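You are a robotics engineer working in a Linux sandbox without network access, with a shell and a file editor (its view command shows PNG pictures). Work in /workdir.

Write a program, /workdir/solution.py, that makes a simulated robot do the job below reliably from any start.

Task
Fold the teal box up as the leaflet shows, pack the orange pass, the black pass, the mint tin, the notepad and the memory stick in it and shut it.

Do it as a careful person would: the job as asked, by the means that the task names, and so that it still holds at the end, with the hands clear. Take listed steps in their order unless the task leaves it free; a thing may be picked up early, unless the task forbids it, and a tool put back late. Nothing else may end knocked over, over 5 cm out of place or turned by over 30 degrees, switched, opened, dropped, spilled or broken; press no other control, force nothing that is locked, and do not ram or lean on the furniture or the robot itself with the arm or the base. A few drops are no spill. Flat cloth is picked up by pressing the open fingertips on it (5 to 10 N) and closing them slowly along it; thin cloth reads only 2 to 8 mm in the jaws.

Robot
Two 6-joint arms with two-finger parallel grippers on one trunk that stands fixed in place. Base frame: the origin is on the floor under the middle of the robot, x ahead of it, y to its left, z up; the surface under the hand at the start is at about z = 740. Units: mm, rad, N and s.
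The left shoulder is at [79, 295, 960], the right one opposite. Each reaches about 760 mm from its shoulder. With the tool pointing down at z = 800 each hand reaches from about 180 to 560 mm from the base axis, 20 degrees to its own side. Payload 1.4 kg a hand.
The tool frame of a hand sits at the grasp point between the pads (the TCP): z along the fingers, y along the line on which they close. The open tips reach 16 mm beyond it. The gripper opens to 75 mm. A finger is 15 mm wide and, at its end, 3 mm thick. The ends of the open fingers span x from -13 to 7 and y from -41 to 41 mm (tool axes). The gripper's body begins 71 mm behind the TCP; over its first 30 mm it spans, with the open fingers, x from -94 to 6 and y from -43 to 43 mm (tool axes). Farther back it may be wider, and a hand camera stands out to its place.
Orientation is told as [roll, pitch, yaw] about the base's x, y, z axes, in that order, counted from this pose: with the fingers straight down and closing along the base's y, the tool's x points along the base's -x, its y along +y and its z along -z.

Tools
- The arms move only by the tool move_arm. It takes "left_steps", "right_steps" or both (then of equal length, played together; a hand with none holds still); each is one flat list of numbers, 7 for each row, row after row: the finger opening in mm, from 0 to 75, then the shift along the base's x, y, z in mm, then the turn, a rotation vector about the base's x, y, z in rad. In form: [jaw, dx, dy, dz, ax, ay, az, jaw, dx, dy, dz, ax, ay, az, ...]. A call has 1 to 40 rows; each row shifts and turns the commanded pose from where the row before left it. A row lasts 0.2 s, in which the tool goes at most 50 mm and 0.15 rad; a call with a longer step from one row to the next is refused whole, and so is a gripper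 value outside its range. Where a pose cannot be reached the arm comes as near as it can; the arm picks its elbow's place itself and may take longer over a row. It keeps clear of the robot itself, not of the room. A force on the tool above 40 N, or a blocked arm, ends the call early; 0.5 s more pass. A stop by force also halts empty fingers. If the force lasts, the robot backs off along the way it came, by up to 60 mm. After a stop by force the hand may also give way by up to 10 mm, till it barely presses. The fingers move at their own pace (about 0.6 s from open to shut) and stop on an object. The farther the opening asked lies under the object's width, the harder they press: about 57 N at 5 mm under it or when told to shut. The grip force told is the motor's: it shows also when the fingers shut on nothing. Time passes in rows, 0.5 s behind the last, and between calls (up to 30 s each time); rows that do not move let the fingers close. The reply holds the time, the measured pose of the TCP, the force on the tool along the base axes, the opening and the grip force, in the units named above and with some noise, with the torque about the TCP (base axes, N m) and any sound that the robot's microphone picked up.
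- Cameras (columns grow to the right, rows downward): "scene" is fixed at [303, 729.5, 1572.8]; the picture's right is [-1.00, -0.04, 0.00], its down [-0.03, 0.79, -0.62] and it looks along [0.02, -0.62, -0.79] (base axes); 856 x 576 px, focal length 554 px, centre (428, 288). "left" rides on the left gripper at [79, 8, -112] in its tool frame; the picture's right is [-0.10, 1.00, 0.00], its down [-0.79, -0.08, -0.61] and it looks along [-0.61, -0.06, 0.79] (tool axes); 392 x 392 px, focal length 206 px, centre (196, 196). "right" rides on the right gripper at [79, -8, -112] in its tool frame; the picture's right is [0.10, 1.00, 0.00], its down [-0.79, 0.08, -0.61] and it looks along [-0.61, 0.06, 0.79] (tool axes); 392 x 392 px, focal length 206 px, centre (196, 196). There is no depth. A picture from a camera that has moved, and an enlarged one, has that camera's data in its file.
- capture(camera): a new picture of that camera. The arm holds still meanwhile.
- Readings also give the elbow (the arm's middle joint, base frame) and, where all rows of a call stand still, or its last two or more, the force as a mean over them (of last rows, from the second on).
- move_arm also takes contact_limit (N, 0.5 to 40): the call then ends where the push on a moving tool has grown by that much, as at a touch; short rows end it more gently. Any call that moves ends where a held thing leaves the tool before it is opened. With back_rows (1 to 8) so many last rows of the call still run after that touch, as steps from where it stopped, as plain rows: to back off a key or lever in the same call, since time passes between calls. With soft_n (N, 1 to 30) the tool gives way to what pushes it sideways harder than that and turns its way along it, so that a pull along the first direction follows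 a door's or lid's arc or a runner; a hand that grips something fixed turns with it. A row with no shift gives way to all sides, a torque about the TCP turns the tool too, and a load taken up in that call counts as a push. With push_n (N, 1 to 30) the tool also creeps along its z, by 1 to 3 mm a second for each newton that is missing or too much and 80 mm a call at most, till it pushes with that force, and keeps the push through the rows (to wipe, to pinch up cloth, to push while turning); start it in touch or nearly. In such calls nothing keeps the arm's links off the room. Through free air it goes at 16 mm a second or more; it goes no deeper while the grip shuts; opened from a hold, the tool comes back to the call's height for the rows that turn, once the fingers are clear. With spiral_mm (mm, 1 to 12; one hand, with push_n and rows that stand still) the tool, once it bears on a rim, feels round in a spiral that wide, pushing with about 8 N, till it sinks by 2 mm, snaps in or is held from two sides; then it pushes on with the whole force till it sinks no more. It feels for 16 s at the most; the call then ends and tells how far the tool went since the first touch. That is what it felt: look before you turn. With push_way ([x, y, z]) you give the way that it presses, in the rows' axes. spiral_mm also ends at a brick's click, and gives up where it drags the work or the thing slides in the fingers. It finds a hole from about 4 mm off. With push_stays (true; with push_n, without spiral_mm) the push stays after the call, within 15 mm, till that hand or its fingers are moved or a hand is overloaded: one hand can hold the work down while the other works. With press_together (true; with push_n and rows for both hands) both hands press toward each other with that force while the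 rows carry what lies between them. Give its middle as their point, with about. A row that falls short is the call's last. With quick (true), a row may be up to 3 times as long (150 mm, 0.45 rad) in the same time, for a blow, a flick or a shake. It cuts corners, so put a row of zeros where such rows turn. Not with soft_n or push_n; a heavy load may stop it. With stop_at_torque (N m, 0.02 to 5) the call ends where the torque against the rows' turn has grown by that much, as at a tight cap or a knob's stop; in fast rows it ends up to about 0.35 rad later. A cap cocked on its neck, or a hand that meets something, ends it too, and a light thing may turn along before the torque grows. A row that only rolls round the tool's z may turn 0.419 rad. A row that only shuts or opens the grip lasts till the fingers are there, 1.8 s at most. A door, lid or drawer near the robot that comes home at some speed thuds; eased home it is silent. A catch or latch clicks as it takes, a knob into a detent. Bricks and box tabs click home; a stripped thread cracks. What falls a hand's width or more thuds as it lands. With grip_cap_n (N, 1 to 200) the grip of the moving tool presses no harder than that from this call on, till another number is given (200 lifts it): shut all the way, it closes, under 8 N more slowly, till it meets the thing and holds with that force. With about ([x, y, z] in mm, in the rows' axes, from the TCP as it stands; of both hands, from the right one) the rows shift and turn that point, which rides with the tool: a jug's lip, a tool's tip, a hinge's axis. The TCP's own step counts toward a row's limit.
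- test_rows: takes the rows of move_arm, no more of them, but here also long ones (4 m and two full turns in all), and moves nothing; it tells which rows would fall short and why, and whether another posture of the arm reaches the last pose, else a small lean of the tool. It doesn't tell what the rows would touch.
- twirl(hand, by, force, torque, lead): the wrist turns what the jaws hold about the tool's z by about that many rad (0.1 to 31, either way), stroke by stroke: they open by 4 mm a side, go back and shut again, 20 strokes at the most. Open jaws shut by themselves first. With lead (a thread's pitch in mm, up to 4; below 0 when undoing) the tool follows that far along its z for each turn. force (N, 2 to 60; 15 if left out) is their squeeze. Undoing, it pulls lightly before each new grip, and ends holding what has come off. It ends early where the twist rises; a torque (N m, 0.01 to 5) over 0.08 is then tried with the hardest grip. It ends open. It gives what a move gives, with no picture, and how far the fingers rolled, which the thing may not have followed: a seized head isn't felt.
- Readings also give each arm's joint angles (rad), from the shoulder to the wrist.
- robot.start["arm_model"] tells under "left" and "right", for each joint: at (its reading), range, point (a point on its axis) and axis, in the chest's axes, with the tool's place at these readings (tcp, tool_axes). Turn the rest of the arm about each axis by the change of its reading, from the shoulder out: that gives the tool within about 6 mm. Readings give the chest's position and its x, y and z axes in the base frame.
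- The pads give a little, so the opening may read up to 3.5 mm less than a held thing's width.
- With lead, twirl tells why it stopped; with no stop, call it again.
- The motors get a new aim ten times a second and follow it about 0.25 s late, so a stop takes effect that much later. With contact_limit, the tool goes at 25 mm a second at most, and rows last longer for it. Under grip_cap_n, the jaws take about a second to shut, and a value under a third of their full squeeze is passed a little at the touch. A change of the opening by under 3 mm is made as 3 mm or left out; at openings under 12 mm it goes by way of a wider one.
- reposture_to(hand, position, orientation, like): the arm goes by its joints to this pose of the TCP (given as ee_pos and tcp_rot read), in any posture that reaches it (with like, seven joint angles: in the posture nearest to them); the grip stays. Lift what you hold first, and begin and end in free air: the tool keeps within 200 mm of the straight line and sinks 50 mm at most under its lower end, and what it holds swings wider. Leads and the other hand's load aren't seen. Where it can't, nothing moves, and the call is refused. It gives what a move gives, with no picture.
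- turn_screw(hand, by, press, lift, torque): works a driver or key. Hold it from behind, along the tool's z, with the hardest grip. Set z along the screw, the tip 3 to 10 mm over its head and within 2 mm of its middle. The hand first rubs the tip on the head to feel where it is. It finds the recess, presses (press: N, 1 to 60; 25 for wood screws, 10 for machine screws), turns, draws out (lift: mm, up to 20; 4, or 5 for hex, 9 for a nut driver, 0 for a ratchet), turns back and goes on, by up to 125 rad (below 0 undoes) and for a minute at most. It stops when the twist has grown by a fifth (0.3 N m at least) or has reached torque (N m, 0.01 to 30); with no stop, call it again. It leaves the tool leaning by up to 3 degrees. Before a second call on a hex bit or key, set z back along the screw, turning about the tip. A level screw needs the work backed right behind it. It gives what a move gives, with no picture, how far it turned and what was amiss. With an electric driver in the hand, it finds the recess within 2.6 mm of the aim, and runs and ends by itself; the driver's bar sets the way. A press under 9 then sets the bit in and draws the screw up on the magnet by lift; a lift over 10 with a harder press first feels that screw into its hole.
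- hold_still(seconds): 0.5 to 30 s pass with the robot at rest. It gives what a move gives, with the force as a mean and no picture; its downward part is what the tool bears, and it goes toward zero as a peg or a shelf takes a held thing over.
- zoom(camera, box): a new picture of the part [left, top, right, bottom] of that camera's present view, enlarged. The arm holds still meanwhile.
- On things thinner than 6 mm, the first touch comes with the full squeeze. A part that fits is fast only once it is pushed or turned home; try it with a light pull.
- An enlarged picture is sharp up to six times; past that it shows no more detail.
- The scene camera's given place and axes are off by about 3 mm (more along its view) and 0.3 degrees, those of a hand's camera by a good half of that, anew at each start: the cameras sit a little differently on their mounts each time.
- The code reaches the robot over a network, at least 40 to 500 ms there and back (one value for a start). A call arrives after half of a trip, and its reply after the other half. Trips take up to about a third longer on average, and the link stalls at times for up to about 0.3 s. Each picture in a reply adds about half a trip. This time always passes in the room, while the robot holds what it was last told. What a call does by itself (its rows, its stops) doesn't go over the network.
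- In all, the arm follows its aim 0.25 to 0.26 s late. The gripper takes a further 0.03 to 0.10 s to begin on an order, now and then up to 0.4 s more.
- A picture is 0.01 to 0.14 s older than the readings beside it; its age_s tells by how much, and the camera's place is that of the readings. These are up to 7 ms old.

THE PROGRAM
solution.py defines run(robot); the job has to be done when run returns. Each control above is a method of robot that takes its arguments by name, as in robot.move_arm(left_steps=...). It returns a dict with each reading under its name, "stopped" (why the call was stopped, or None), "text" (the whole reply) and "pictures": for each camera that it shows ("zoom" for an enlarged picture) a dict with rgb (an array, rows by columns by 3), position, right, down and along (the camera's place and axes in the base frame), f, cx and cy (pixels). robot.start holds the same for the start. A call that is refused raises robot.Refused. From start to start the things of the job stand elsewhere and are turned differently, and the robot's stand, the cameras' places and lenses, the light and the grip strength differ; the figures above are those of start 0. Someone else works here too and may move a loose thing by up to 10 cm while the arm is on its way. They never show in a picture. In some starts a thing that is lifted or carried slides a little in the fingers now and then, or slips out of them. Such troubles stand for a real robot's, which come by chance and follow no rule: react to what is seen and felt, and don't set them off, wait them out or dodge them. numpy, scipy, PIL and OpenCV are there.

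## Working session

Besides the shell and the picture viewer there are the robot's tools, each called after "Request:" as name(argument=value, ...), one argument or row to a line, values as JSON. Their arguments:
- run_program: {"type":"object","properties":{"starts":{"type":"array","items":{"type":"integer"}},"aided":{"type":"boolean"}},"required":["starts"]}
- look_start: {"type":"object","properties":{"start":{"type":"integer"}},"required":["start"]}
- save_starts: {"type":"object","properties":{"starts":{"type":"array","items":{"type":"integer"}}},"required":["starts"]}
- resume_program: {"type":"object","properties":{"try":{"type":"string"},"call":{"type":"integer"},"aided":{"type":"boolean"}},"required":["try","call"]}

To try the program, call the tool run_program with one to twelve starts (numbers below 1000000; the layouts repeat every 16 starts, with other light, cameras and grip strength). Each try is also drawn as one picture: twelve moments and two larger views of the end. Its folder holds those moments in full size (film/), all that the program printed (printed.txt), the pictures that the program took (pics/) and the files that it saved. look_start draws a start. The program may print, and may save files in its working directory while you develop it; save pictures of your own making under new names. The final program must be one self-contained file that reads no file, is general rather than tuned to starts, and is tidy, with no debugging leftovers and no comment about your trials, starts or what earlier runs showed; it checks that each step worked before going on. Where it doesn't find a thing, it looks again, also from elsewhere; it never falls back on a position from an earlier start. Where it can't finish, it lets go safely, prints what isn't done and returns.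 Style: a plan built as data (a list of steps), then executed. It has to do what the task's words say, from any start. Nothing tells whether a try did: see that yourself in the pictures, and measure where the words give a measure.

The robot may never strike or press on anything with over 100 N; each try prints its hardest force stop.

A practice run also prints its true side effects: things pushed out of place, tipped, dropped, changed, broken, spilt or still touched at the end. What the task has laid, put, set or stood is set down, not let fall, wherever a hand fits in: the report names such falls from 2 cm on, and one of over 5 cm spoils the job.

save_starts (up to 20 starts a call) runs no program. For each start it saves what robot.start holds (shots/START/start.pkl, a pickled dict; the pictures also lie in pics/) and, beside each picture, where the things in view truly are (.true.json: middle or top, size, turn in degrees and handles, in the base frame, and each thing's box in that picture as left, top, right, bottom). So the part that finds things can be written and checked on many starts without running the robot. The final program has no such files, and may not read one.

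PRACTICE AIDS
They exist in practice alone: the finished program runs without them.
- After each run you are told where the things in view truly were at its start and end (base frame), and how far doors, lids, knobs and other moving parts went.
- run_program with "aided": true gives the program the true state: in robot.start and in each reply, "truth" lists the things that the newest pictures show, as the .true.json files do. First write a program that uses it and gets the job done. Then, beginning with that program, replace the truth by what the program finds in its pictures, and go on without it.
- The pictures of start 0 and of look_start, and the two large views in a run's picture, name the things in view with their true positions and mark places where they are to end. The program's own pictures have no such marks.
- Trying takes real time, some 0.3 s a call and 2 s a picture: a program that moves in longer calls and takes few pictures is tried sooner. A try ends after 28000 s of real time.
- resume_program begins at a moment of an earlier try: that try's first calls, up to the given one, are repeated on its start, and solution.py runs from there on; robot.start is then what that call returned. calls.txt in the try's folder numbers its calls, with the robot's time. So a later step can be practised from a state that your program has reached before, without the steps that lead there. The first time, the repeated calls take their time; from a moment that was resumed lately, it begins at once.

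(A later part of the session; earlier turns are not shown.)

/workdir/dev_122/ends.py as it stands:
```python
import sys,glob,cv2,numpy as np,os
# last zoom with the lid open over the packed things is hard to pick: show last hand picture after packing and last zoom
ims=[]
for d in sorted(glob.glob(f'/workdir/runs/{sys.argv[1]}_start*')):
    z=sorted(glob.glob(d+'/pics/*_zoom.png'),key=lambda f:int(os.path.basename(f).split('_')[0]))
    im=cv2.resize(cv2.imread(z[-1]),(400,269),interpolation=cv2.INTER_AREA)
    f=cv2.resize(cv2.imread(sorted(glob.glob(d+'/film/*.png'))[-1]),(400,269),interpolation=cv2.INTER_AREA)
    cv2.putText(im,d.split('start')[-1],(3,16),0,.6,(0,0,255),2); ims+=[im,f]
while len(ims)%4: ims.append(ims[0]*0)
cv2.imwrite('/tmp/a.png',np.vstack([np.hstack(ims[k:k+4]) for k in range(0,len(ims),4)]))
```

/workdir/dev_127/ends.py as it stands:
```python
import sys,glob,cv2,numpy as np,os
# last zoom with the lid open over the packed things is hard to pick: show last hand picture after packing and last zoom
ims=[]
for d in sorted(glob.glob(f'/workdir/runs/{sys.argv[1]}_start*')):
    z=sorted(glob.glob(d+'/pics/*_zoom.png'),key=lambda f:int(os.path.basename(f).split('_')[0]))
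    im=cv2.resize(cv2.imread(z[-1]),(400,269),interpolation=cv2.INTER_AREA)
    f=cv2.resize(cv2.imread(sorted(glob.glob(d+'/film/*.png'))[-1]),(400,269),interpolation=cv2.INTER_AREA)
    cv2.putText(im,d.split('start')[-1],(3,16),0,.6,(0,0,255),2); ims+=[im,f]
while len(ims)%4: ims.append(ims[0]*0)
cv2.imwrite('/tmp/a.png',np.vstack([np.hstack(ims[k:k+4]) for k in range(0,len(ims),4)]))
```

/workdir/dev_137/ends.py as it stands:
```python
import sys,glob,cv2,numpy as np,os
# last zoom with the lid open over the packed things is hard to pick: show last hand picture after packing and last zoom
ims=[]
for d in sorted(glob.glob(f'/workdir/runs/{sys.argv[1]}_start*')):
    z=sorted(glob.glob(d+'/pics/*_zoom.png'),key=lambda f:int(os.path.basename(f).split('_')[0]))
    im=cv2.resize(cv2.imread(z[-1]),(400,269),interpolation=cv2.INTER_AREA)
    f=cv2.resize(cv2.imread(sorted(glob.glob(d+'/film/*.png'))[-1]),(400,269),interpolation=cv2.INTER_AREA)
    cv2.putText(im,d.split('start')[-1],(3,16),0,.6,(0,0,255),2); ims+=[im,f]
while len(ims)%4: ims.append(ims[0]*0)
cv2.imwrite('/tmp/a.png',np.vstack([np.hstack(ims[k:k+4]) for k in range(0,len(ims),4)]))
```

Request:
run_program(
  starts=[448,449,450,451,452,453,454,455,456,457,462,468],
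)

```text
start 448: the program ran to its end; ended at 1641 s after 719 calls; force stops 0; side effects: none; picture: runs/137_start448/film.png
truly, at the start (base frame, mm): teal box middle [365.0, -128.0, 741.0], turned -2.0 degrees; orange pass middle [271.0, -389.0, 748.0], turned -129.0 degrees; teal box inside top [365.0, -126.0, 743.0], turned -2.0 degrees; black pass middle [449.0, -418.0, 748.0], turned 164.0 degrees; mint tin middle [298.0, 353.0, 749.0], turned -4.0 degrees; notepad middle [403.0, 476.0, 749.0], turned -64.0 degrees; memory stick middle [384.0, 349.0, 749.0], turned 103.0 degrees; teal box lid middle [374.0, 104.0, 741.0], turned to 0.0 degrees (shut 90.0, open 0.0); teal box left lid wing middle [252.0, 112.0, 741.0], turned to 0.0 degrees (shut 90.0, open 0.0); teal box lid flap middle [379.0, 212.0, 741.0], turned to 0.0 degrees (shut 90.0, open 0.0); teal box back wall middle [370.0, -9.0, 741.0], turned to -0.0 degrees (shut 90.0, open 0.0); teal box left back ear middle [237.0, -5.0, 741.0], turned to 0.0 degrees (shut 90.0, open 0.0); teal box left side middle [232.0, -122.0, 741.0], turned to 0.0 degrees (shut 90.0, open 0.0); teal box right lid wing middle [497.0, 102.0, 741.0], turned to 0.0 degrees (shut 90.0, open 0.0); teal box left front ear middle [227.0, -239.0, 741.0], turned to -0.0 degrees (shut 90.0, open 0.0); teal box front wall middle [360.0, -246.0, 741.0], turned to -0.0 degrees (shut 90.0, open 0.0)
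truly, at the end (base frame, mm): teal box inside top [383.0, -39.0, 743.0], turned 0.0 degrees; green lanyard head middle [300.0, -789.0, 795.0], turned -90.0 degrees; teal box wall top middle [383.0, -129.0, 795.0], turned to 90.2 degrees (shut 90.0, open 0.0); teal box front wall middle [383.0, -132.0, 768.0], turned to 89.5 degrees (shut 90.0, open 0.0); teal box inner wall middle [383.0, -125.0, 768.0], turned to 89.1 degrees (shut 90.0, open 0.0); teal box lid flap middle [383.0, -121.0, 766.0], turned to 85.8 degrees (shut 90.0, open 0.0)
truly, parts that move: teal box lid turns from 90 (shut) to 0 (open) degrees: 0 at the start, -1.8 to 94 on the way, 94 at the end; teal box left lid wing turns from 90 (shut) to 0 (open) degrees: 0 at the start, 0 to 156 on the way, 90.1 at the end; teal box lid flap turns from 90 (shut) to 0 (open) degrees: 0 at the start, 0 to 135.4 on the way, 85.8 at the end; teal box back wall turns from 90 (shut) to 0 (open) degrees: -0 at the start, -0.1 to 88.1 on the way, 88.1 at the end; teal box left back ear turns from 90 (shut) to 0 (open) degrees: 0 at the start, -75.8 to 154.4 on the way, 91.7 at the end; teal box left side turns from 90 (shut) to 0 (open) degrees: 0 at the start, 0 to 160.1 on the way, 90.5 at the end; teal box right lid wing turns from 90 (shut) to 0 (open) degrees: 0 at the start, 0 to 157.2 on the way, 93.6 at the end; teal box left front ear turns from 90 (shut) to 0 (open) degrees: -0 at the start, -75.9 to 142.7 on the way, 89.6 at the end

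start 449: the program ran to its end; ended at 1484 s after 780 calls; force stops 0; side effects: none; picture: runs/137_start449/film.png
truly, at the start (base frame, mm): teal box middle [402.0, -4.0, 741.0], turned -7.0 degrees; orange pass middle [357.0, -342.0, 748.0], turned 148.0 degrees; teal box inside top [402.0, -2.0, 743.0], turned -7.0 degrees; black pass middle [553.0, -266.0, 748.0], turned 24.0 degrees; mint tin middle [296.0, 429.0, 749.0], turned -62.0 degrees; notepad middle [418.0, 425.0, 749.0], turned 90.0 degrees; memory stick middle [639.0, 374.0, 749.0], turned -112.0 degrees; green lanyard head middle [300.0, -689.0, 795.0], turned -90.0 degrees; long lanyard rest middle [291.0, -765.0, 765.0], turned -90.0 degrees; teal box lid flap middle [446.0, 333.0, 741.0], turned to 0.0 degrees (shut 90.0, open 0.0); teal box inner wall middle [379.0, -180.0, 741.0], turned to -0.0 degrees (shut 90.0, open 0.0); teal box wall top middle [383.0, -151.0, 741.0], turned to -0.0 degrees (shut 90.0, open 0.0); teal box left lid wing middle [310.0, 245.0, 741.0], turned to 0.0 degrees (shut 90.0, open 0.0); teal box front wall middle [387.0, -121.0, 741.0], turned to -0.0 degrees (shut 90.0, open 0.0); teal box right front ear middle [519.0, -138.0, 741.0], turned to -0.0 degrees (shut 90.0, open 0.0); teal box lid middle [432.0, 225.0, 741.0], turned to 0.0 degrees (shut 90.0, open 0.0)
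truly, at the end (base frame, mm): teal box inside top [370.0, -67.0, 743.0], turned -10.0 degrees; green lanyard head middle [300.0, -689.0, 795.0], turned -90.0 degrees; teal box wall top middle [354.0, -156.0, 795.0], turned to 90.3 degrees (shut 90.0, open 0.0); long lanyard rest middle [291.0, -765.0, 765.0], turned -90.0 degrees; teal box front wall middle [354.0, -159.0, 768.0], turned to 89.5 degrees (shut 90.0, open 0.0); teal box inner wall middle [355.0, -152.0, 768.0], turned to 88.9 degrees (shut 90.0, open 0.0); teal box lid flap middle [356.0, -148.0, 766.0], turned to 85.5 degrees (shut 90.0, open 0.0)
truly, parts that move: teal box lid flap turns from 90 (shut) to 0 (open) degrees: 0 at the start, 0 to 132.5 on the way, 85.5 at the end; teal box inner wall turns from 90 (shut) to 0 (open) degrees: -0 at the start, -0.1 to 109.8 on the way, 88.9 at the end; teal box wall top turns from 90 (shut) to 0 (open) degrees: -0 at the start, -0 to 98 on the way, 90.3 at the end; teal box left lid wing turns from 90 (shut) to 0 (open) degrees: 0 at the start, 0 to 158.3 on the way, 90.9 at the end; teal box front wall turns from 90 (shut) to 0 (open) degrees: -0 at the start, -0.1 to 90.6 on the way, 89.5 at the end; teal box right front ear turns from 90 (shut) to 0 (open) degrees: -0 at the start, -75.9 to 142 on the way, 89.6 at the end; teal box lid turns from 90 (shut) to 0 (open) degrees: 0 at the start, -1.6 to 94.4 on the way, 94.3 at the end; teal box left back ear turns from 90 (shut) to 0 (open) degrees: 0 at the start, -75.9 to 155.6 on the way, 90.7 at the end

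start 450: the program ran to its end; ended at 1565 s after 795 calls; force stops 0; side effects: none; picture: runs/137_start450/film.png
truly, at the start (base frame, mm): teal box middle [419.0, -103.0, 741.0], turned -3.0 degrees; orange pass middle [321.0, -409.0, 748.0], turned 29.0 degrees; teal box inside top [419.0, -102.0, 743.0], turned -3.0 degrees; black pass middle [567.0, -400.0, 748.0], turned 39.0 degrees; mint tin middle [531.0, 318.0, 749.0], turned 171.0 degrees; notepad middle [352.0, 313.0, 749.0], turned 52.0 degrees; memory stick middle [613.0, 414.0, 749.0], turned 155.0 degrees; teal box left lid wing middle [308.0, 137.0, 741.0], turned to 0.0 degrees (shut 90.0, open 0.0); teal box left front ear middle [280.0, -214.0, 741.0], turned to -0.0 degrees (shut 90.0, open 0.0); teal box front wall middle [413.0, -222.0, 741.0], turned to -0.0 degrees (shut 90.0, open 0.0); teal box left back ear middle [292.0, 21.0, 741.0], turned to 0.0 degrees (shut 90.0, open 0.0); teal box wall top middle [411.0, -251.0, 741.0], turned to -0.0 degrees (shut 90.0, open 0.0); teal box left side middle [286.0, -97.0, 741.0], turned to 0.0 degrees (shut 90.0, open 0.0); teal box inner wall middle [410.0, -281.0, 741.0], turned to -0.0 degrees (shut 90.0, open 0.0); teal box lid middle [431.0, 128.0, 741.0], turned to 0.0 degrees (shut 90.0, open 0.0); teal box back wall middle [425.0, 15.0, 741.0], turned to -0.0 degrees (shut 90.0, open 0.0)
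truly, at the end (base frame, mm): teal box middle [400.0, -62.0, 741.0], turned -11.0 degrees; green lanyard head middle [350.0, -789.0, 795.0], turned -90.0 degrees; teal box wall top middle [384.0, -149.0, 795.0], turned to 90.0 degrees (shut 90.0, open 0.0); teal box front wall middle [383.0, -152.0, 768.0], turned to 89.5 degrees (shut 90.0, open 0.0); teal box inner wall middle [384.0, -145.0, 768.0], turned to 89.2 degrees (shut 90.0, open 0.0); teal box lid flap middle [385.0, -141.0, 766.0], turned to 85.5 degrees (shut 90.0, open 0.0)
truly, parts that move: teal box left lid wing turns from 90 (shut) to 0 (open) degrees: 0 at the start, 0 to 155.9 on the way, 90.8 at the end; teal box left front ear turns from 90 (shut) to 0 (open) degrees: -0 at the start, -78.3 to 142.7 on the way, 89.6 at the end; teal box front wall turns from 90 (shut) to 0 (open) degrees: -0 at the start, -0.1 to 90.6 on the way, 89.5 at the end; teal box left back ear turns from 90 (shut) to 0 (open) degrees: 0 at the start, -78.3 to 156.1 on the way, 92.2 at the end; teal box wall top turns from 90 (shut) to 0 (open) degrees: -0 at the start, -0 to 102.5 on the way, 90 at the end; teal box left side turns from 90 (shut) to 0 (open) degrees: 0 at the start, 0 to 160.9 on the way, 90.2 at the end; teal box inner wall turns from 90 (shut) to 0 (open) degrees: -0 at the start, -1 to 110.3 on the way, 89.2 at the end; teal box lid turns from 90 (shut) to 0 (open) degrees: 0 at the start, -1.6 to 94.3 on the way, 94.3 at the end

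start 451: the program ran to its end; ended at 1850 s after 791 calls; force stops 0; side effects: none; picture: runs/137_start451/film.png
truly, at the start (base frame, mm): teal box middle [374.0, -178.0, 741.0], turned 15.0 degrees; orange pass middle [288.0, -488.0, 748.0], turned 118.0 degrees; teal box inside top [374.0, -176.0, 743.0], turned 15.0 degrees; black pass middle [593.0, -508.0, 748.0], turned 126.0 degrees; mint tin middle [272.0, 257.0, 749.0], turned 60.0 degrees; notepad middle [374.0, 344.0, 749.0], turned 155.0 degrees; memory stick middle [613.0, 230.0, 749.0], turned 9.0 degrees; teal box front wall middle [404.0, -292.0, 741.0], turned to -0.0 degrees (shut 90.0, open 0.0); teal box wall top middle [412.0, -321.0, 741.0], turned to -0.0 degrees (shut 90.0, open 0.0); teal box left front ear middle [275.0, -325.0, 741.0], turned to -0.0 degrees (shut 90.0, open 0.0); teal box inner wall middle [419.0, -349.0, 741.0], turned to -0.0 degrees (shut 90.0, open 0.0); teal box left side middle [245.0, -211.0, 741.0], turned to 0.0 degrees (shut 90.0, open 0.0); teal box right front ear middle [533.0, -257.0, 741.0], turned to -0.0 degrees (shut 90.0, open 0.0); teal box right side middle [503.0, -144.0, 741.0], turned to 0.0 degrees (shut 90.0, open 0.0); teal box back wall middle [344.0, -63.0, 741.0], turned to -0.0 degrees (shut 90.0, open 0.0); teal box left back ear middle [216.0, -98.0, 741.0], turned to 0.0 degrees (shut 90.0, open 0.0)
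truly, at the end (base frame, mm): teal box middle [378.0, -105.0, 741.0], turned -7.0 degrees; teal box wall top middle [367.0, -193.0, 794.0], turned to 90.7 degrees (shut 90.0, open 0.0); teal box front wall middle [367.0, -196.0, 768.0], turned to 89.5 degrees (shut 90.0, open 0.0); teal box inner wall middle [368.0, -189.0, 768.0], turned to 88.6 degrees (shut 90.0, open 0.0); teal box lid flap middle [368.0, -184.0, 766.0], turned to 85.5 degrees (shut 90.0, open 0.0); green lanyard head middle [300.0, -839.0, 795.0], turned -90.0 degrees; teal box lid middle [379.0, -98.0, 791.0], turned to 94.3 degrees (shut 90.0, open 0.0); teal box left side middle [273.0, -91.0, 768.0], turned to 90.3 degrees (shut 90.0, open 0.0); teal box left lid wing middle [278.0, -88.0, 770.0], turned to 91.0 degrees (shut 90.0, open 0.0)
truly, parts that move: teal box front wall turns from 90 (shut) to 0 (open) degrees: -0 at the start, -0.1 to 90.6 on the way, 89.5 at the end; teal box wall top turns from 90 (shut) to 0 (open) degrees: -0 at the start, -0 to 109.8 on the way, 90.7 at the end; teal box left front ear turns from 90 (shut) to 0 (open) degrees: -0 at the start, -76.1 to 140.3 on the way, 89.6 at the end; teal box inner wall turns from 90 (shut) to 0 (open) degrees: -0 at the start, -0.3 to 109.7 on the way, 88.6 at the end; teal box left side turns from 90 (shut) to 0 (open) degrees: 0 at the start, 0 to 160.2 on the way, 90.3 at the end; teal box right front ear turns from 90 (shut) to 0 (open) degrees: -0 at the start, -72.6 to 143.1 on the way, 89.6 at the end; teal box right side turns from 90 (shut) to 0 (open) degrees: 0 at the start, 0 to 159.8 on the way, 90.3 at the end; teal box back wall turns from 90 (shut) to 0 (open) degrees: -0 at the start, -0.1 to 87.9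 on the way, 87.8 at the end

start 452: the program ran to its end; ended at 1703 s after 785 calls; force stops 0; side effects: none; picture: runs/137_start452/film.png
truly, at the start (base frame, mm): teal box middle [522.0, -85.0, 741.0], turned 32.0 degrees; orange pass middle [418.0, -334.0, 748.0], turned 51.0 degrees; teal box inside top [521.0, -84.0, 743.0], turned 32.0 degrees; black pass middle [631.0, -383.0, 748.0], turned 0.0 degrees; mint tin middle [536.0, 287.0, 749.0], turned -44.0 degrees; notepad middle [651.0, 494.0, 749.0], turned -43.0 degrees; memory stick middle [446.0, 491.0, 749.0], turned 15.0 degrees; green lanyard head middle [450.0, -739.0, 795.0], turned -90.0 degrees; teal box left front ear middle [470.0, -255.0, 741.0], turned to -0.0 degrees (shut 90.0, open 0.0); long lanyard rest middle [441.0, -815.0, 765.0], turned -90.0 degrees; teal box left side middle [408.0, -155.0, 741.0], turned to 0.0 degrees (shut 90.0, open 0.0); teal box lid flap middle [344.0, 204.0, 741.0], turned to 0.0 degrees (shut 90.0, open 0.0); teal box inner wall middle [615.0, -236.0, 741.0], turned to -0.0 degrees (shut 90.0, open 0.0); teal box wall top middle [599.0, -211.0, 741.0], turned to -0.0 degrees (shut 90.0, open 0.0); teal box front wall middle [584.0, -186.0, 741.0], turned to -0.0 degrees (shut 90.0, open 0.0)
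truly, at the end (base frame, mm): teal box middle [517.0, -10.0, 741.0], turned -19.0 degrees; green lanyard head middle [450.0, -739.0, 795.0], turned -90.0 degrees; pass sleeve middle [350.0, -811.0, 784.0], turned -90.0 degrees
truly, parts that move: teal box left front ear turns from 90 (shut) to 0 (open) degrees: -0 at the start, -76.1 to 141.8 on the way, 89.6 at the end; teal box left side turns from 90 (shut) to 0 (open) degrees: 0 at the start, 0 to 160.2 on the way, 90.5 at the end; teal box lid flap turns from 90 (shut) to 0 (open) degrees: 0 at the start, 0 to 136.3 on the way, 85.4 at the end; teal box inner wall turns from 90 (shut) to 0 (open) degrees: -0 at the start, -0 to 110.1 on the way, 88.9 at the end; teal box wall top turns from 90 (shut) to 0 (open) degrees: -0 at the start, -0 to 99.4 on the way, 90.3 at the end; teal box front wall turns from 90 (shut) to 0 (open) degrees: -0 at the start, -0.1 to 90.6 on the way, 89.5 at the end; teal box right lid wing turns from 90 (shut) to 0 (open) degrees: 0 at the start, 0 to 152.6 on the way, 90.8 at the end; teal box lid turns from 90 (shut) to 0 (open) degrees: -0 at the start, -1.6 to 94.4 on the way, 94.4 at the end

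start 453: the program ran to its end; ended at 1428 s after 721 calls; force stops 0; side effects: none; picture: runs/137_start453/film.png
truly, at the start (base frame, mm): teal box middle [357.0, -60.0, 741.0], turned 4.0 degrees; orange pass middle [246.0, -398.0, 748.0], turned 159.0 degrees; teal box inside top [357.0, -59.0, 743.0], turned 4.0 degrees; black pass middle [498.0, -349.0, 748.0], turned 16.0 degrees; mint tin middle [267.0, 475.0, 749.0], turned -72.0 degrees; notepad middle [470.0, 320.0, 749.0], turned 128.0 degrees; memory stick middle [345.0, 509.0, 749.0], turned 81.0 degrees; teal box lid middle [343.0, 170.0, 741.0], turned to 0.0 degrees (shut 90.0, open 0.0); teal box lid flap middle [336.0, 279.0, 741.0], turned to 0.0 degrees (shut 90.0, open 0.0); teal box left lid wing middle [220.0, 166.0, 741.0], turned to 0.0 degrees (shut 90.0, open 0.0); teal box right lid wing middle [465.0, 182.0, 741.0], turned to 0.0 degrees (shut 90.0, open 0.0); teal box back wall middle [350.0, 58.0, 741.0], turned to -0.0 degrees (shut 90.0, open 0.0); teal box inner wall middle [369.0, -238.0, 741.0], turned to -0.0 degrees (shut 90.0, open 0.0); teal box left back ear middle [217.0, 48.0, 741.0], turned to 0.0 degrees (shut 90.0, open 0.0); teal box right back ear middle [483.0, 65.0, 741.0], turned to 0.0 degrees (shut 90.0, open 0.0); teal box wall top middle [367.0, -208.0, 741.0], turned to -0.0 degrees (shut 90.0, open 0.0)
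truly, at the end (base frame, mm): green lanyard head middle [250.0, -739.0, 795.0], turned -90.0 degrees; pass sleeve middle [150.0, -811.0, 784.0], turned -90.0 degrees; teal box wall top middle [391.0, -127.0, 795.0], turned to 84.7 degrees (shut 90.0, open 0.0); long lanyard rest middle [241.0, -815.0, 765.0], turned -90.0 degrees; teal box front wall middle [391.0, -130.0, 768.0], turned to 89.5 degrees (shut 90.0, open 0.0); teal box inner wall middle [391.0, -123.0, 769.0], turned to 94.5 degrees (shut 90.0, open 0.0); teal box lid flap middle [390.0, -118.0, 770.0], turned to 86.9 degrees (shut 90.0, open 0.0)
truly, parts that move: teal box lid turns from 90 (shut) to 0 (open) degrees: 0 at the start, -1.8 to 94.2 on the way, 92.9 at the end; teal box lid flap turns from 90 (shut) to 0 (open) degrees: 0 at the start, 0 to 131.2 on the way, 86.9 at the end; teal box left lid wing turns from 90 (shut) to 0 (open) degrees: 0 at the start, 0 to 160.8 on the way, 90.8 at the end; teal box right lid wing turns from 90 (shut) to 0 (open) degrees: 0 at the start, 0 to 159.6 on the way, 94.8 at the end; teal box back wall turns from 90 (shut) to 0 (open) degrees: -0 at the start, -0.1 to 87.7 on the way, 87.7 at the end; teal box inner wall turns from 90 (shut) to 0 (open) degrees: -0 at the start, -0.1 to 110.5 on the way, 94.5 at the end; teal box left back ear turns from 90 (shut) to 0 (open) degrees: 0 at the start, -77.1 to 155.3 on the way, 90.6 at the end; teal box right back ear turns from 90 (shut) to 0 (open) degrees: 0 at the start, -76.2 to 168.7 on the way, 91 at the end

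start 454: the program ran to its end; ended at 2031 s after 858 calls; force stops 0; side effects: none; picture: runs/137_start454/film.png
truly, at the start (base frame, mm): teal box middle [509.0, 59.0, 741.0], turned 13.0 degrees; orange pass middle [446.0, -266.0, 748.0], turned 48.0 degrees; teal box inside top [508.0, 60.0, 743.0], turned 13.0 degrees; black pass middle [682.0, -235.0, 748.0], turned -95.0 degrees; mint tin middle [541.0, 587.0, 749.0], turned -12.0 degrees; notepad middle [449.0, 536.0, 749.0], turned -7.0 degrees; memory stick middle [704.0, 374.0, 749.0], turned 113.0 degrees; teal box left lid wing middle [336.0, 259.0, 741.0], turned to 0.0 degrees (shut 90.0, open 0.0); teal box lid middle [456.0, 284.0, 741.0], turned to 0.0 degrees (shut 90.0, open 0.0); teal box left back ear middle [352.0, 143.0, 741.0], turned to 0.0 degrees (shut 90.0, open 0.0); teal box lid flap middle [431.0, 389.0, 741.0], turned to 0.0 degrees (shut 90.0, open 0.0); teal box left side middle [379.0, 28.0, 741.0], turned to 0.0 degrees (shut 90.0, open 0.0); teal box left front ear middle [406.0, -86.0, 741.0], turned to -0.0 degrees (shut 90.0, open 0.0); teal box back wall middle [482.0, 174.0, 741.0], turned to -0.0 degrees (shut 90.0, open 0.0); teal box right lid wing middle [575.0, 315.0, 741.0], turned to 0.0 degrees (shut 90.0, open 0.0); teal box front wall middle [535.0, -57.0, 741.0], turned to -0.0 degrees (shut 90.0, open 0.0)
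truly, at the end (base frame, mm): teal box inside top [481.0, 30.0, 743.0], turned -5.0 degrees; green lanyard head middle [450.0, -689.0, 795.0], turned -90.0 degrees; pass sleeve middle [350.0, -761.0, 784.0], turned -90.0 degrees; long lanyard rest middle [441.0, -765.0, 765.0], turned -90.0 degrees
truly, parts that move: teal box left lid wing turns from 90 (shut) to 0 (open) degrees: 0 at the start, 0 to 156.7 on the way, 90.6 at the end; teal box lid turns from 90 (shut) to 0 (open) degrees: 0 at the start, -1.6 to 94.1 on the way, 94.1 at the end; teal box left back ear turns from 90 (shut) to 0 (open) degrees: 0 at the start, -77.3 to 155.8 on the way, 92.2 at the end; teal box lid flap turns from 90 (shut) to 0 (open) degrees: 0 at the start, 0 to 136.5 on the way, 85.7 at the end; teal box left side turns from 90 (shut) to 0 (open) degrees: 0 at the start, 0 to 160.6 on the way, 90.4 at the end; teal box left front ear turns from 90 (shut) to 0 (open) degrees: -0 at the start, -77.3 to 138.9 on the way, 89.6 at the end; teal box back wall turns from 90 (shut) to 0 (open) degrees: -0 at the start, -0.2 to 88.3 on the way, 88 at the end; teal box right lid wing turns from 90 (shut) to 0 (open) degrees: 0 at the start, 0 to 157.8 on the way, 93.9 at the end

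start 455: the program ran to its end; ended at 1402 s after 677 calls; force stops 0; side effects: none; picture: runs/137_start455/film.png
truly, at the start (base frame, mm): teal box middle [475.0, -81.0, 741.0], turned -1.0 degrees; orange pass middle [337.0, -441.0, 748.0], turned 43.0 degrees; teal box inside top [475.0, -80.0, 743.0], turned -1.0 degrees; black pass middle [495.0, -419.0, 748.0], turned 125.0 degrees; mint tin middle [306.0, 386.0, 749.0], turned -19.0 degrees; notepad middle [485.0, 536.0, 749.0], turned 55.0 degrees; memory stick middle [650.0, 455.0, 749.0], turned 15.0 degrees; teal box left lid wing middle [357.0, 156.0, 741.0], turned to 0.0 degrees (shut 90.0, open 0.0); teal box lid flap middle [482.0, 258.0, 741.0], turned to 0.0 degrees (shut 90.0, open 0.0); teal box lid middle [480.0, 150.0, 741.0], turned to 0.0 degrees (shut 90.0, open 0.0); teal box left back ear middle [344.0, 39.0, 741.0], turned to 0.0 degrees (shut 90.0, open 0.0); teal box left front ear middle [340.0, -196.0, 741.0], turned to -0.0 degrees (shut 90.0, open 0.0); teal box inner wall middle [472.0, -259.0, 741.0], turned to -0.0 degrees (shut 90.0, open 0.0); green lanyard head middle [350.0, -739.0, 795.0], turned -90.0 degrees; teal box back wall middle [477.0, 37.0, 741.0], turned to -0.0 degrees (shut 90.0, open 0.0); teal box wall top middle [472.0, -229.0, 741.0], turned to -0.0 degrees (shut 90.0, open 0.0)
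truly, at the end (base frame, mm): teal box middle [386.0, -47.0, 741.0], turned -8.0 degrees; green lanyard head middle [350.0, -739.0, 795.0], turned -90.0 degrees; pass sleeve middle [250.0, -811.0, 784.0], turned -90.0 degrees; teal box wall top middle [374.0, -134.0, 795.0], turned to 89.5 degrees (shut 90.0, open 0.0); teal box front wall middle [373.0, -138.0, 768.0], turned to 89.5 degrees (shut 90.0, open 0.0); teal box inner wall middle [374.0, -131.0, 769.0], turned to 89.7 degrees (shut 90.0, open 0.0); long lanyard rest middle [341.0, -815.0, 765.0], turned -90.0 degrees; teal box lid flap middle [375.0, -126.0, 766.0], turned to 85.7 degrees (shut 90.0, open 0.0)
truly, parts that move: teal box left lid wing turns from 90 (shut) to 0 (open) degrees: 0 at the start, 0 to 156.1 on the way, 90.5 at the end; teal box lid flap turns from 90 (shut) to 0 (open) degrees: 0 at the start, 0 to 131.2 on the way, 85.7 at the end; teal box lid turns from 90 (shut) to 0 (open) degrees: 0 at the start, -1.7 to 94.1 on the way, 94.1 at the end; teal box left back ear turns from 90 (shut) to 0 (open) degrees: 0 at the start, -73.7 to 152.8 on the way, 90.5 at the end; teal box left front ear turns from 90 (shut) to 0 (open) degrees: -0 at the start, -72.9 to 141 on the way, 89.6 at the end; teal box inner wall turns from 90 (shut) to 0 (open) degrees: -0 at the start, -2.9 to 110 on the way, 89.7 at the end; teal box back wall turns from 90 (shut) to 0 (open) degrees: -0 at the start, -0.1 to 88.1 on the way, 88 at the end; teal box wall top turns from 90 (shut) to 0 (open) degrees: -0 at the start, -0 to 101.9 on the way, 89.5 at the end

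start 456: the program ran to its end; ended at 1595 s after 725 calls; force stops 1, the hardest at 40 N; side effects: none; picture: runs/137_start456/film.png
truly, at the start (base frame, mm): teal box middle [386.0, -141.0, 741.0], turned -8.0 degrees; orange pass middle [384.0, -517.0, 748.0], turned -167.0 degrees; teal box inside top [386.0, -140.0, 743.0], turned -8.0 degrees; black pass middle [596.0, -453.0, 748.0], turned 81.0 degrees; mint tin middle [267.0, 304.0, 749.0], turned 138.0 degrees; notepad middle [480.0, 345.0, 749.0], turned -95.0 degrees; memory stick middle [617.0, 251.0, 749.0], turned -170.0 degrees; green lanyard head middle [300.0, -839.0, 795.0], turned -90.0 degrees; teal box inner wall middle [360.0, -317.0, 741.0], turned to -0.0 degrees (shut 90.0, open 0.0); teal box wall top middle [364.0, -288.0, 741.0], turned to -0.0 degrees (shut 90.0, open 0.0); teal box lid flap middle [434.0, 195.0, 741.0], turned to 0.0 degrees (shut 90.0, open 0.0); teal box front wall middle [369.0, -258.0, 741.0], turned to -0.0 degrees (shut 90.0, open 0.0); teal box left front ear middle [237.0, -239.0, 741.0], turned to -0.0 degrees (shut 90.0, open 0.0); pass sleeve middle [200.0, -911.0, 784.0], turned -90.0 degrees; long lanyard rest middle [291.0, -915.0, 765.0], turned -90.0 degrees; teal box right front ear middle [500.0, -277.0, 741.0], turned to -0.0 degrees (shut 90.0, open 0.0)
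truly, at the end (base frame, mm): teal box middle [364.0, -74.0, 741.0], turned -8.0 degrees; teal box wall top middle [351.0, -162.0, 794.0], turned to 90.8 degrees (shut 90.0, open 0.0); teal box front wall middle [350.0, -165.0, 768.0], turned to 89.5 degrees (shut 90.0, open 0.0); teal box inner wall middle [352.0, -158.0, 768.0], turned to 88.4 degrees (shut 90.0, open 0.0); teal box lid flap middle [352.0, -153.0, 766.0], turned to 85.7 degrees (shut 90.0, open 0.0); green lanyard head middle [300.0, -839.0, 795.0], turned -90.0 degrees
truly, parts that move: teal box inner wall turns from 90 (shut) to 0 (open) degrees: -0 at the start, -0 to 110.1 on the way, 88.4 at the end; teal box wall top turns from 90 (shut) to 0 (open) degrees: -0 at the start, -0 to 105.3 on the way, 90.8 at the end; teal box lid flap turns from 90 (shut) to 0 (open) degrees: 0 at the start, 0 to 134.6 on the way, 85.7 at the end; teal box front wall turns from 90 (shut) to 0 (open) degrees: -0 at the start, -0.1 to 90.5 on the way, 89.5 at the end; teal box left front ear turns from 90 (shut) to 0 (open) degrees: -0 at the start, -76.6 to 140.3 on the way, 89.6 at the end; teal box right front ear turns from 90 (shut) to 0 (open) degrees: -0 at the start, -76.6 to 144.5 on the way, 89.6 at the end; teal box left side turns from 90 (shut) to 0 (open) degrees: 0 at the start, 0 to 160.3 on the way, 90.6 at the end; teal box left lid wing turns from 90 (shut) to 0 (open) degrees: 0 at the start, 0 to 156.2 on the way, 90.5 at the end

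start 457: the program ran to its end; ended at 1613 s after 757 calls; force stops 0; side effects: none; picture: runs/137_start457/film.png
truly, at the start (base frame, mm): teal box middle [445.0, -4.0, 741.0], turned -12.0 degrees; orange pass middle [350.0, -358.0, 748.0], turned -114.0 degrees; teal box inside top [445.0, -2.0, 743.0], turned -12.0 degrees; black pass middle [497.0, -427.0, 748.0], turned 24.0 degrees; mint tin middle [320.0, 384.0, 749.0], turned 46.0 degrees; notepad middle [396.0, 506.0, 749.0], turned 95.0 degrees; memory stick middle [506.0, 429.0, 749.0], turned 133.0 degrees; green lanyard head middle [350.0, -739.0, 795.0], turned -90.0 degrees; teal box inner wall middle [408.0, -178.0, 741.0], turned to -0.0 degrees (shut 90.0, open 0.0); teal box left lid wing middle [373.0, 251.0, 741.0], turned to 0.0 degrees (shut 90.0, open 0.0); teal box lid flap middle [514.0, 328.0, 741.0], turned to 0.0 degrees (shut 90.0, open 0.0); teal box wall top middle [414.0, -149.0, 741.0], turned to -0.0 degrees (shut 90.0, open 0.0); long lanyard rest middle [341.0, -815.0, 765.0], turned -90.0 degrees; teal box front wall middle [420.0, -120.0, 741.0], turned to -0.0 degrees (shut 90.0, open 0.0); teal box right front ear middle [551.0, -146.0, 741.0], turned to -0.0 degrees (shut 90.0, open 0.0); teal box left front ear middle [290.0, -92.0, 741.0], turned to -0.0 degrees (shut 90.0, open 0.0)
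truly, at the end (base frame, mm): teal box middle [427.0, -51.0, 741.0], turned -12.0 degrees; green lanyard head middle [350.0, -739.0, 795.0], turned -90.0 degrees; teal box wall top middle [408.0, -137.0, 795.0], turned to 89.6 degrees (shut 90.0, open 0.0); teal box front wall middle [408.0, -140.0, 768.0], turned to 89.5 degrees (shut 90.0, open 0.0); long lanyard rest middle [341.0, -815.0, 765.0], turned -90.0 degrees; teal box inner wall middle [409.0, -133.0, 769.0], turned to 89.6 degrees (shut 90.0, open 0.0); teal box lid flap middle [410.0, -129.0, 766.0], turned to 85.4 degrees (shut 90.0, open 0.0)
truly, parts that move: teal box inner wall turns from 90 (shut) to 0 (open) degrees: -0 at the start, -0.6 to 109.2 on the way, 89.6 at the end; teal box left lid wing turns from 90 (shut) to 0 (open) degrees: 0 at the start, 0 to 158.2 on the way, 91.3 at the end; teal box lid flap turns from 90 (shut) to 0 (open) degrees: 0 at the start, 0 to 135.1 on the way, 85.4 at the end; teal box wall top turns from 90 (shut) to 0 (open) degrees: -0 at the start, -0 to 106.1 on the way, 89.6 at the end; teal box front wall turns from 90 (shut) to 0 (open) degrees: -0 at the start, -0.1 to 90.6 on the way, 89.5 at the end; teal box right front ear turns from 90 (shut) to 0 (open) degrees: -0 at the start, -75.9 to 138.5 on the way, 89.6 at the end; teal box left front ear turns from 90 (shut) to 0 (open) degrees: -0 at the start, -75.1 to 140.5 on the way, 89.6 at the end; teal box lid turns from 90 (shut) to 0 (open) degrees: 0 at the start, -1.6 to 94.4 on the way, 94.4 at the end

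start 462: the program ran to its end; ended at 1752 s after 797 calls; force stops 0; side effects: none; picture: runs/137_start462/film.png
truly, at the start (base frame, mm): teal box middle [454.0, 42.0, 741.0], turned -10.0 degrees; orange pass middle [347.0, -234.0, 748.0], turned 11.0 degrees; teal box inside top [454.0, 44.0, 743.0], turned -10.0 degrees; black pass middle [705.0, -250.0, 748.0], turned 34.0 degrees; mint tin middle [535.0, 450.0, 749.0], turned -5.0 degrees; notepad middle [545.0, 578.0, 749.0], turned 167.0 degrees; memory stick middle [340.0, 483.0, 749.0], turned -162.0 degrees; teal box left lid wing middle [374.0, 295.0, 741.0], turned to 0.0 degrees (shut 90.0, open 0.0); teal box lid middle [494.0, 270.0, 741.0], turned to 0.0 degrees (shut 90.0, open 0.0); teal box left back ear middle [343.0, 181.0, 741.0], turned to 0.0 degrees (shut 90.0, open 0.0); teal box lid flap middle [513.0, 377.0, 741.0], turned to 0.0 degrees (shut 90.0, open 0.0); teal box back wall middle [474.0, 159.0, 741.0], turned to -0.0 degrees (shut 90.0, open 0.0); teal box right lid wing middle [615.0, 252.0, 741.0], turned to 0.0 degrees (shut 90.0, open 0.0); green lanyard head middle [350.0, -689.0, 795.0], turned -90.0 degrees; teal box left side middle [323.0, 65.0, 741.0], turned to 0.0 degrees (shut 90.0, open 0.0); teal box inner wall middle [423.0, -133.0, 741.0], turned to -0.0 degrees (shut 90.0, open 0.0)
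truly, at the end (base frame, mm): teal box middle [409.0, 26.0, 741.0], turned -12.0 degrees; green lanyard head middle [350.0, -689.0, 795.0], turned -90.0 degrees; pass sleeve middle [250.0, -761.0, 784.0], turned -90.0 degrees; long lanyard rest middle [341.0, -765.0, 765.0], turned -90.0 degrees; pass sleeve middle [250.0, -833.0, 784.0], turned -90.0 degrees; pass sleeve middle [250.0, -905.0, 784.0], turned -90.0 degrees; long slotted bar middle [250.0, -905.0, 750.0], turned -90.0 degrees
truly, parts that move: teal box left lid wing turns from 90 (shut) to 0 (open) degrees: 0 at the start, 0 to 155.5 on the way, 90.5 at the end; teal box lid turns from 90 (shut) to 0 (open) degrees: 0 at the start, -1.6 to 94.3 on the way, 94.3 at the end; teal box left back ear turns from 90 (shut) to 0 (open) degrees: 0 at the start, -78.3 to 156.9 on the way, 91 at the end; teal box lid flap turns from 90 (shut) to 0 (open) degrees: 0 at the start, 0 to 134.7 on the way, 85.5 at the end; teal box back wall turns from 90 (shut) to 0 (open) degrees: -0 at the start, -0.1 to 87.9 on the way, 87.9 at the end; teal box right lid wing turns from 90 (shut) to 0 (open) degrees: 0 at the start, 0 to 155.2 on the way, 91.7 at the end; teal box left side turns from 90 (shut) to 0 (open) degrees: 0 at the start, 0 to 160.9 on the way, 90.6 at the end; teal box inner wall turns from 90 (shut) to 0 (open) degrees: -0 at the start, -0 to 110.8 on the way, 88.5 at the end

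start 468: the program ran to its end; ended at 1986 s after 991 calls; force stops 1, the hardest at 40 N; side effects: none; picture: runs/137_start468/film.png
truly, at the start (base frame, mm): teal box middle [522.0, -85.0, 741.0], turned 32.0 degrees; orange pass middle [418.0, -334.0, 748.0], turned 51.0 degrees; teal box inside top [521.0, -84.0, 743.0], turned 32.0 degrees; black pass middle [631.0, -383.0, 748.0], turned 0.0 degrees; mint tin middle [536.0, 287.0, 749.0], turned -44.0 degrees; notepad middle [651.0, 494.0, 749.0], turned -43.0 degrees; memory stick middle [446.0, 491.0, 749.0], turned 15.0 degrees; teal box left back ear middle [347.0, -55.0, 741.0], turned to 0.0 degrees (shut 90.0, open 0.0); teal box left side middle [408.0, -155.0, 741.0], turned to 0.0 degrees (shut 90.0, open 0.0); teal box lid flap middle [344.0, 204.0, 741.0], turned to 0.0 degrees (shut 90.0, open 0.0); teal box lid middle [401.0, 112.0, 741.0], turned to -0.0 degrees (shut 90.0, open 0.0); teal box left lid wing middle [294.0, 51.0, 741.0], turned to 0.0 degrees (shut 90.0, open 0.0); teal box left front ear middle [470.0, -255.0, 741.0], turned to -0.0 degrees (shut 90.0, open 0.0); teal box right lid wing middle [503.0, 179.0, 741.0], turned to 0.0 degrees (shut 90.0, open 0.0); teal box back wall middle [460.0, 16.0, 741.0], turned to -0.0 degrees (shut 90.0, open 0.0); teal box front wall middle [584.0, -186.0, 741.0], turned to -0.0 degrees (shut 90.0, open 0.0)
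truly, at the end (base frame, mm): green lanyard head middle [450.0, -739.0, 795.0], turned -90.0 degrees; pass sleeve middle [350.0, -811.0, 784.0], turned -90.0 degrees
truly, parts that move: teal box left back ear turns from 90 (shut) to 0 (open) degrees: 0 at the start, -74.5 to 155.8 on the way, 89.5 at the end; teal box left side turns from 90 (shut) to 0 (open) degrees: 0 at the start, 0 to 159.7 on the way, 90.5 at the end; teal box lid flap turns from 90 (shut) to 0 (open) degrees: 0 at the start, 0 to 132 on the way, 85.4 at the end; teal box lid turns from 90 (shut) to 0 (open) degrees: -0 at the start, -1.6 to 94.4 on the way, 94.4 at the end; teal box left lid wing turns from 90 (shut) to 0 (open) degrees: 0 at the start, 0 to 155 on the way, 90.9 at the end; teal box left front ear turns from 90 (shut) to 0 (open) degrees: -0 at the start, -70.9 to 140.7 on the way, 89.6 at the end; teal box right lid wing turns from 90 (shut) to 0 (open) degrees: 0 at the start, 0 to 151.9 on the way, 90.1 at the end; teal box back wall turns from 90 (shut) to 0 (open) degrees: -0 at the start, -0.1 to 87.8 on the way, 87.8 at the end
```

```bash
cd /workdir; for d in runs/137_*; do echo $d: $(cat $d/printed.txt | head -3); done; cd dev; cat packed.py; python3 packed.py 137; cp /tmp/a.png /tmp/packed137.png; python3 ends.py 137; cp /tmp/a.png /tmp/ends137.png; grep -n -i "click" ../runs/137_start453/calls.txt | head; ls ../runs/137_start453
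```

```text
runs/137_start448:
runs/137_start449:
runs/137_start450:
runs/137_start451:
runs/137_start452:
runs/137_start453:
runs/137_start454:
runs/137_start455:
runs/137_start456:
runs/137_start457:
runs/137_start462:
runs/137_start468:
import sys,glob,cv2,numpy as np,os,json
# for each try, the late hand-camera picture that shows most of the packed box (orange + mint + yellow + red within teal)
ims=[]
for d in sorted(glob.glob(f'/workdir/runs/{sys.argv[1]}_start*')):
    fs=sorted(glob.glob(d+'/pics/*_left.png')+glob.glob(d+'/pics/*_right.png'),key=lambda f:int(os.path.basename(f).split('_')[0]))[-36:]
    best=None
    for k,f in enumerate(fs):
        im=cv2.imread(f); h,s,v=cv2.split(cv2.cvtColor(cv2.GaussianBlur(im,(0,0),1),cv2.COLOR_BGR2HSV))
        orange=((h>6)&(h<20)&(s>120)&(v>70)).sum(); red=(((h<5)|(h>170))&(s>110)&(v>50)).sum(); yellow=((h>21)&(h<38)&(s>80)&(v>80)).sum()
        teal=((h>78)&(h<100)&(s>50)).mean()
        sc=(orange*red*yellow)**(1/3)*(teal>.1)
        j=json.load(open(f[:-3]+'json'))
        ims_k=(sc,k,f)
        if best is None: best=[]
        best.append(ims_k)
    top=max(b[0] for b in best)
    f=[b for b in best if b[0]>=.6*top][-1][2]
    im=cv2.imread(f); cv2.putText(im,d.split('start')[-1]+' '+os.path.basename(f),(3,16),0,.6,(0,0,255),2); ims.append(im)
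while len(ims)%4: ims.append(ims[0]*0)
cv2.imwrite('/tmp/a.png',np.vstack([np.hstack(ims[k:k+4]) for k in range(0,len(ims),4)]))
calls.txt
film
film.png
pics
printed.txt
solution.py
```

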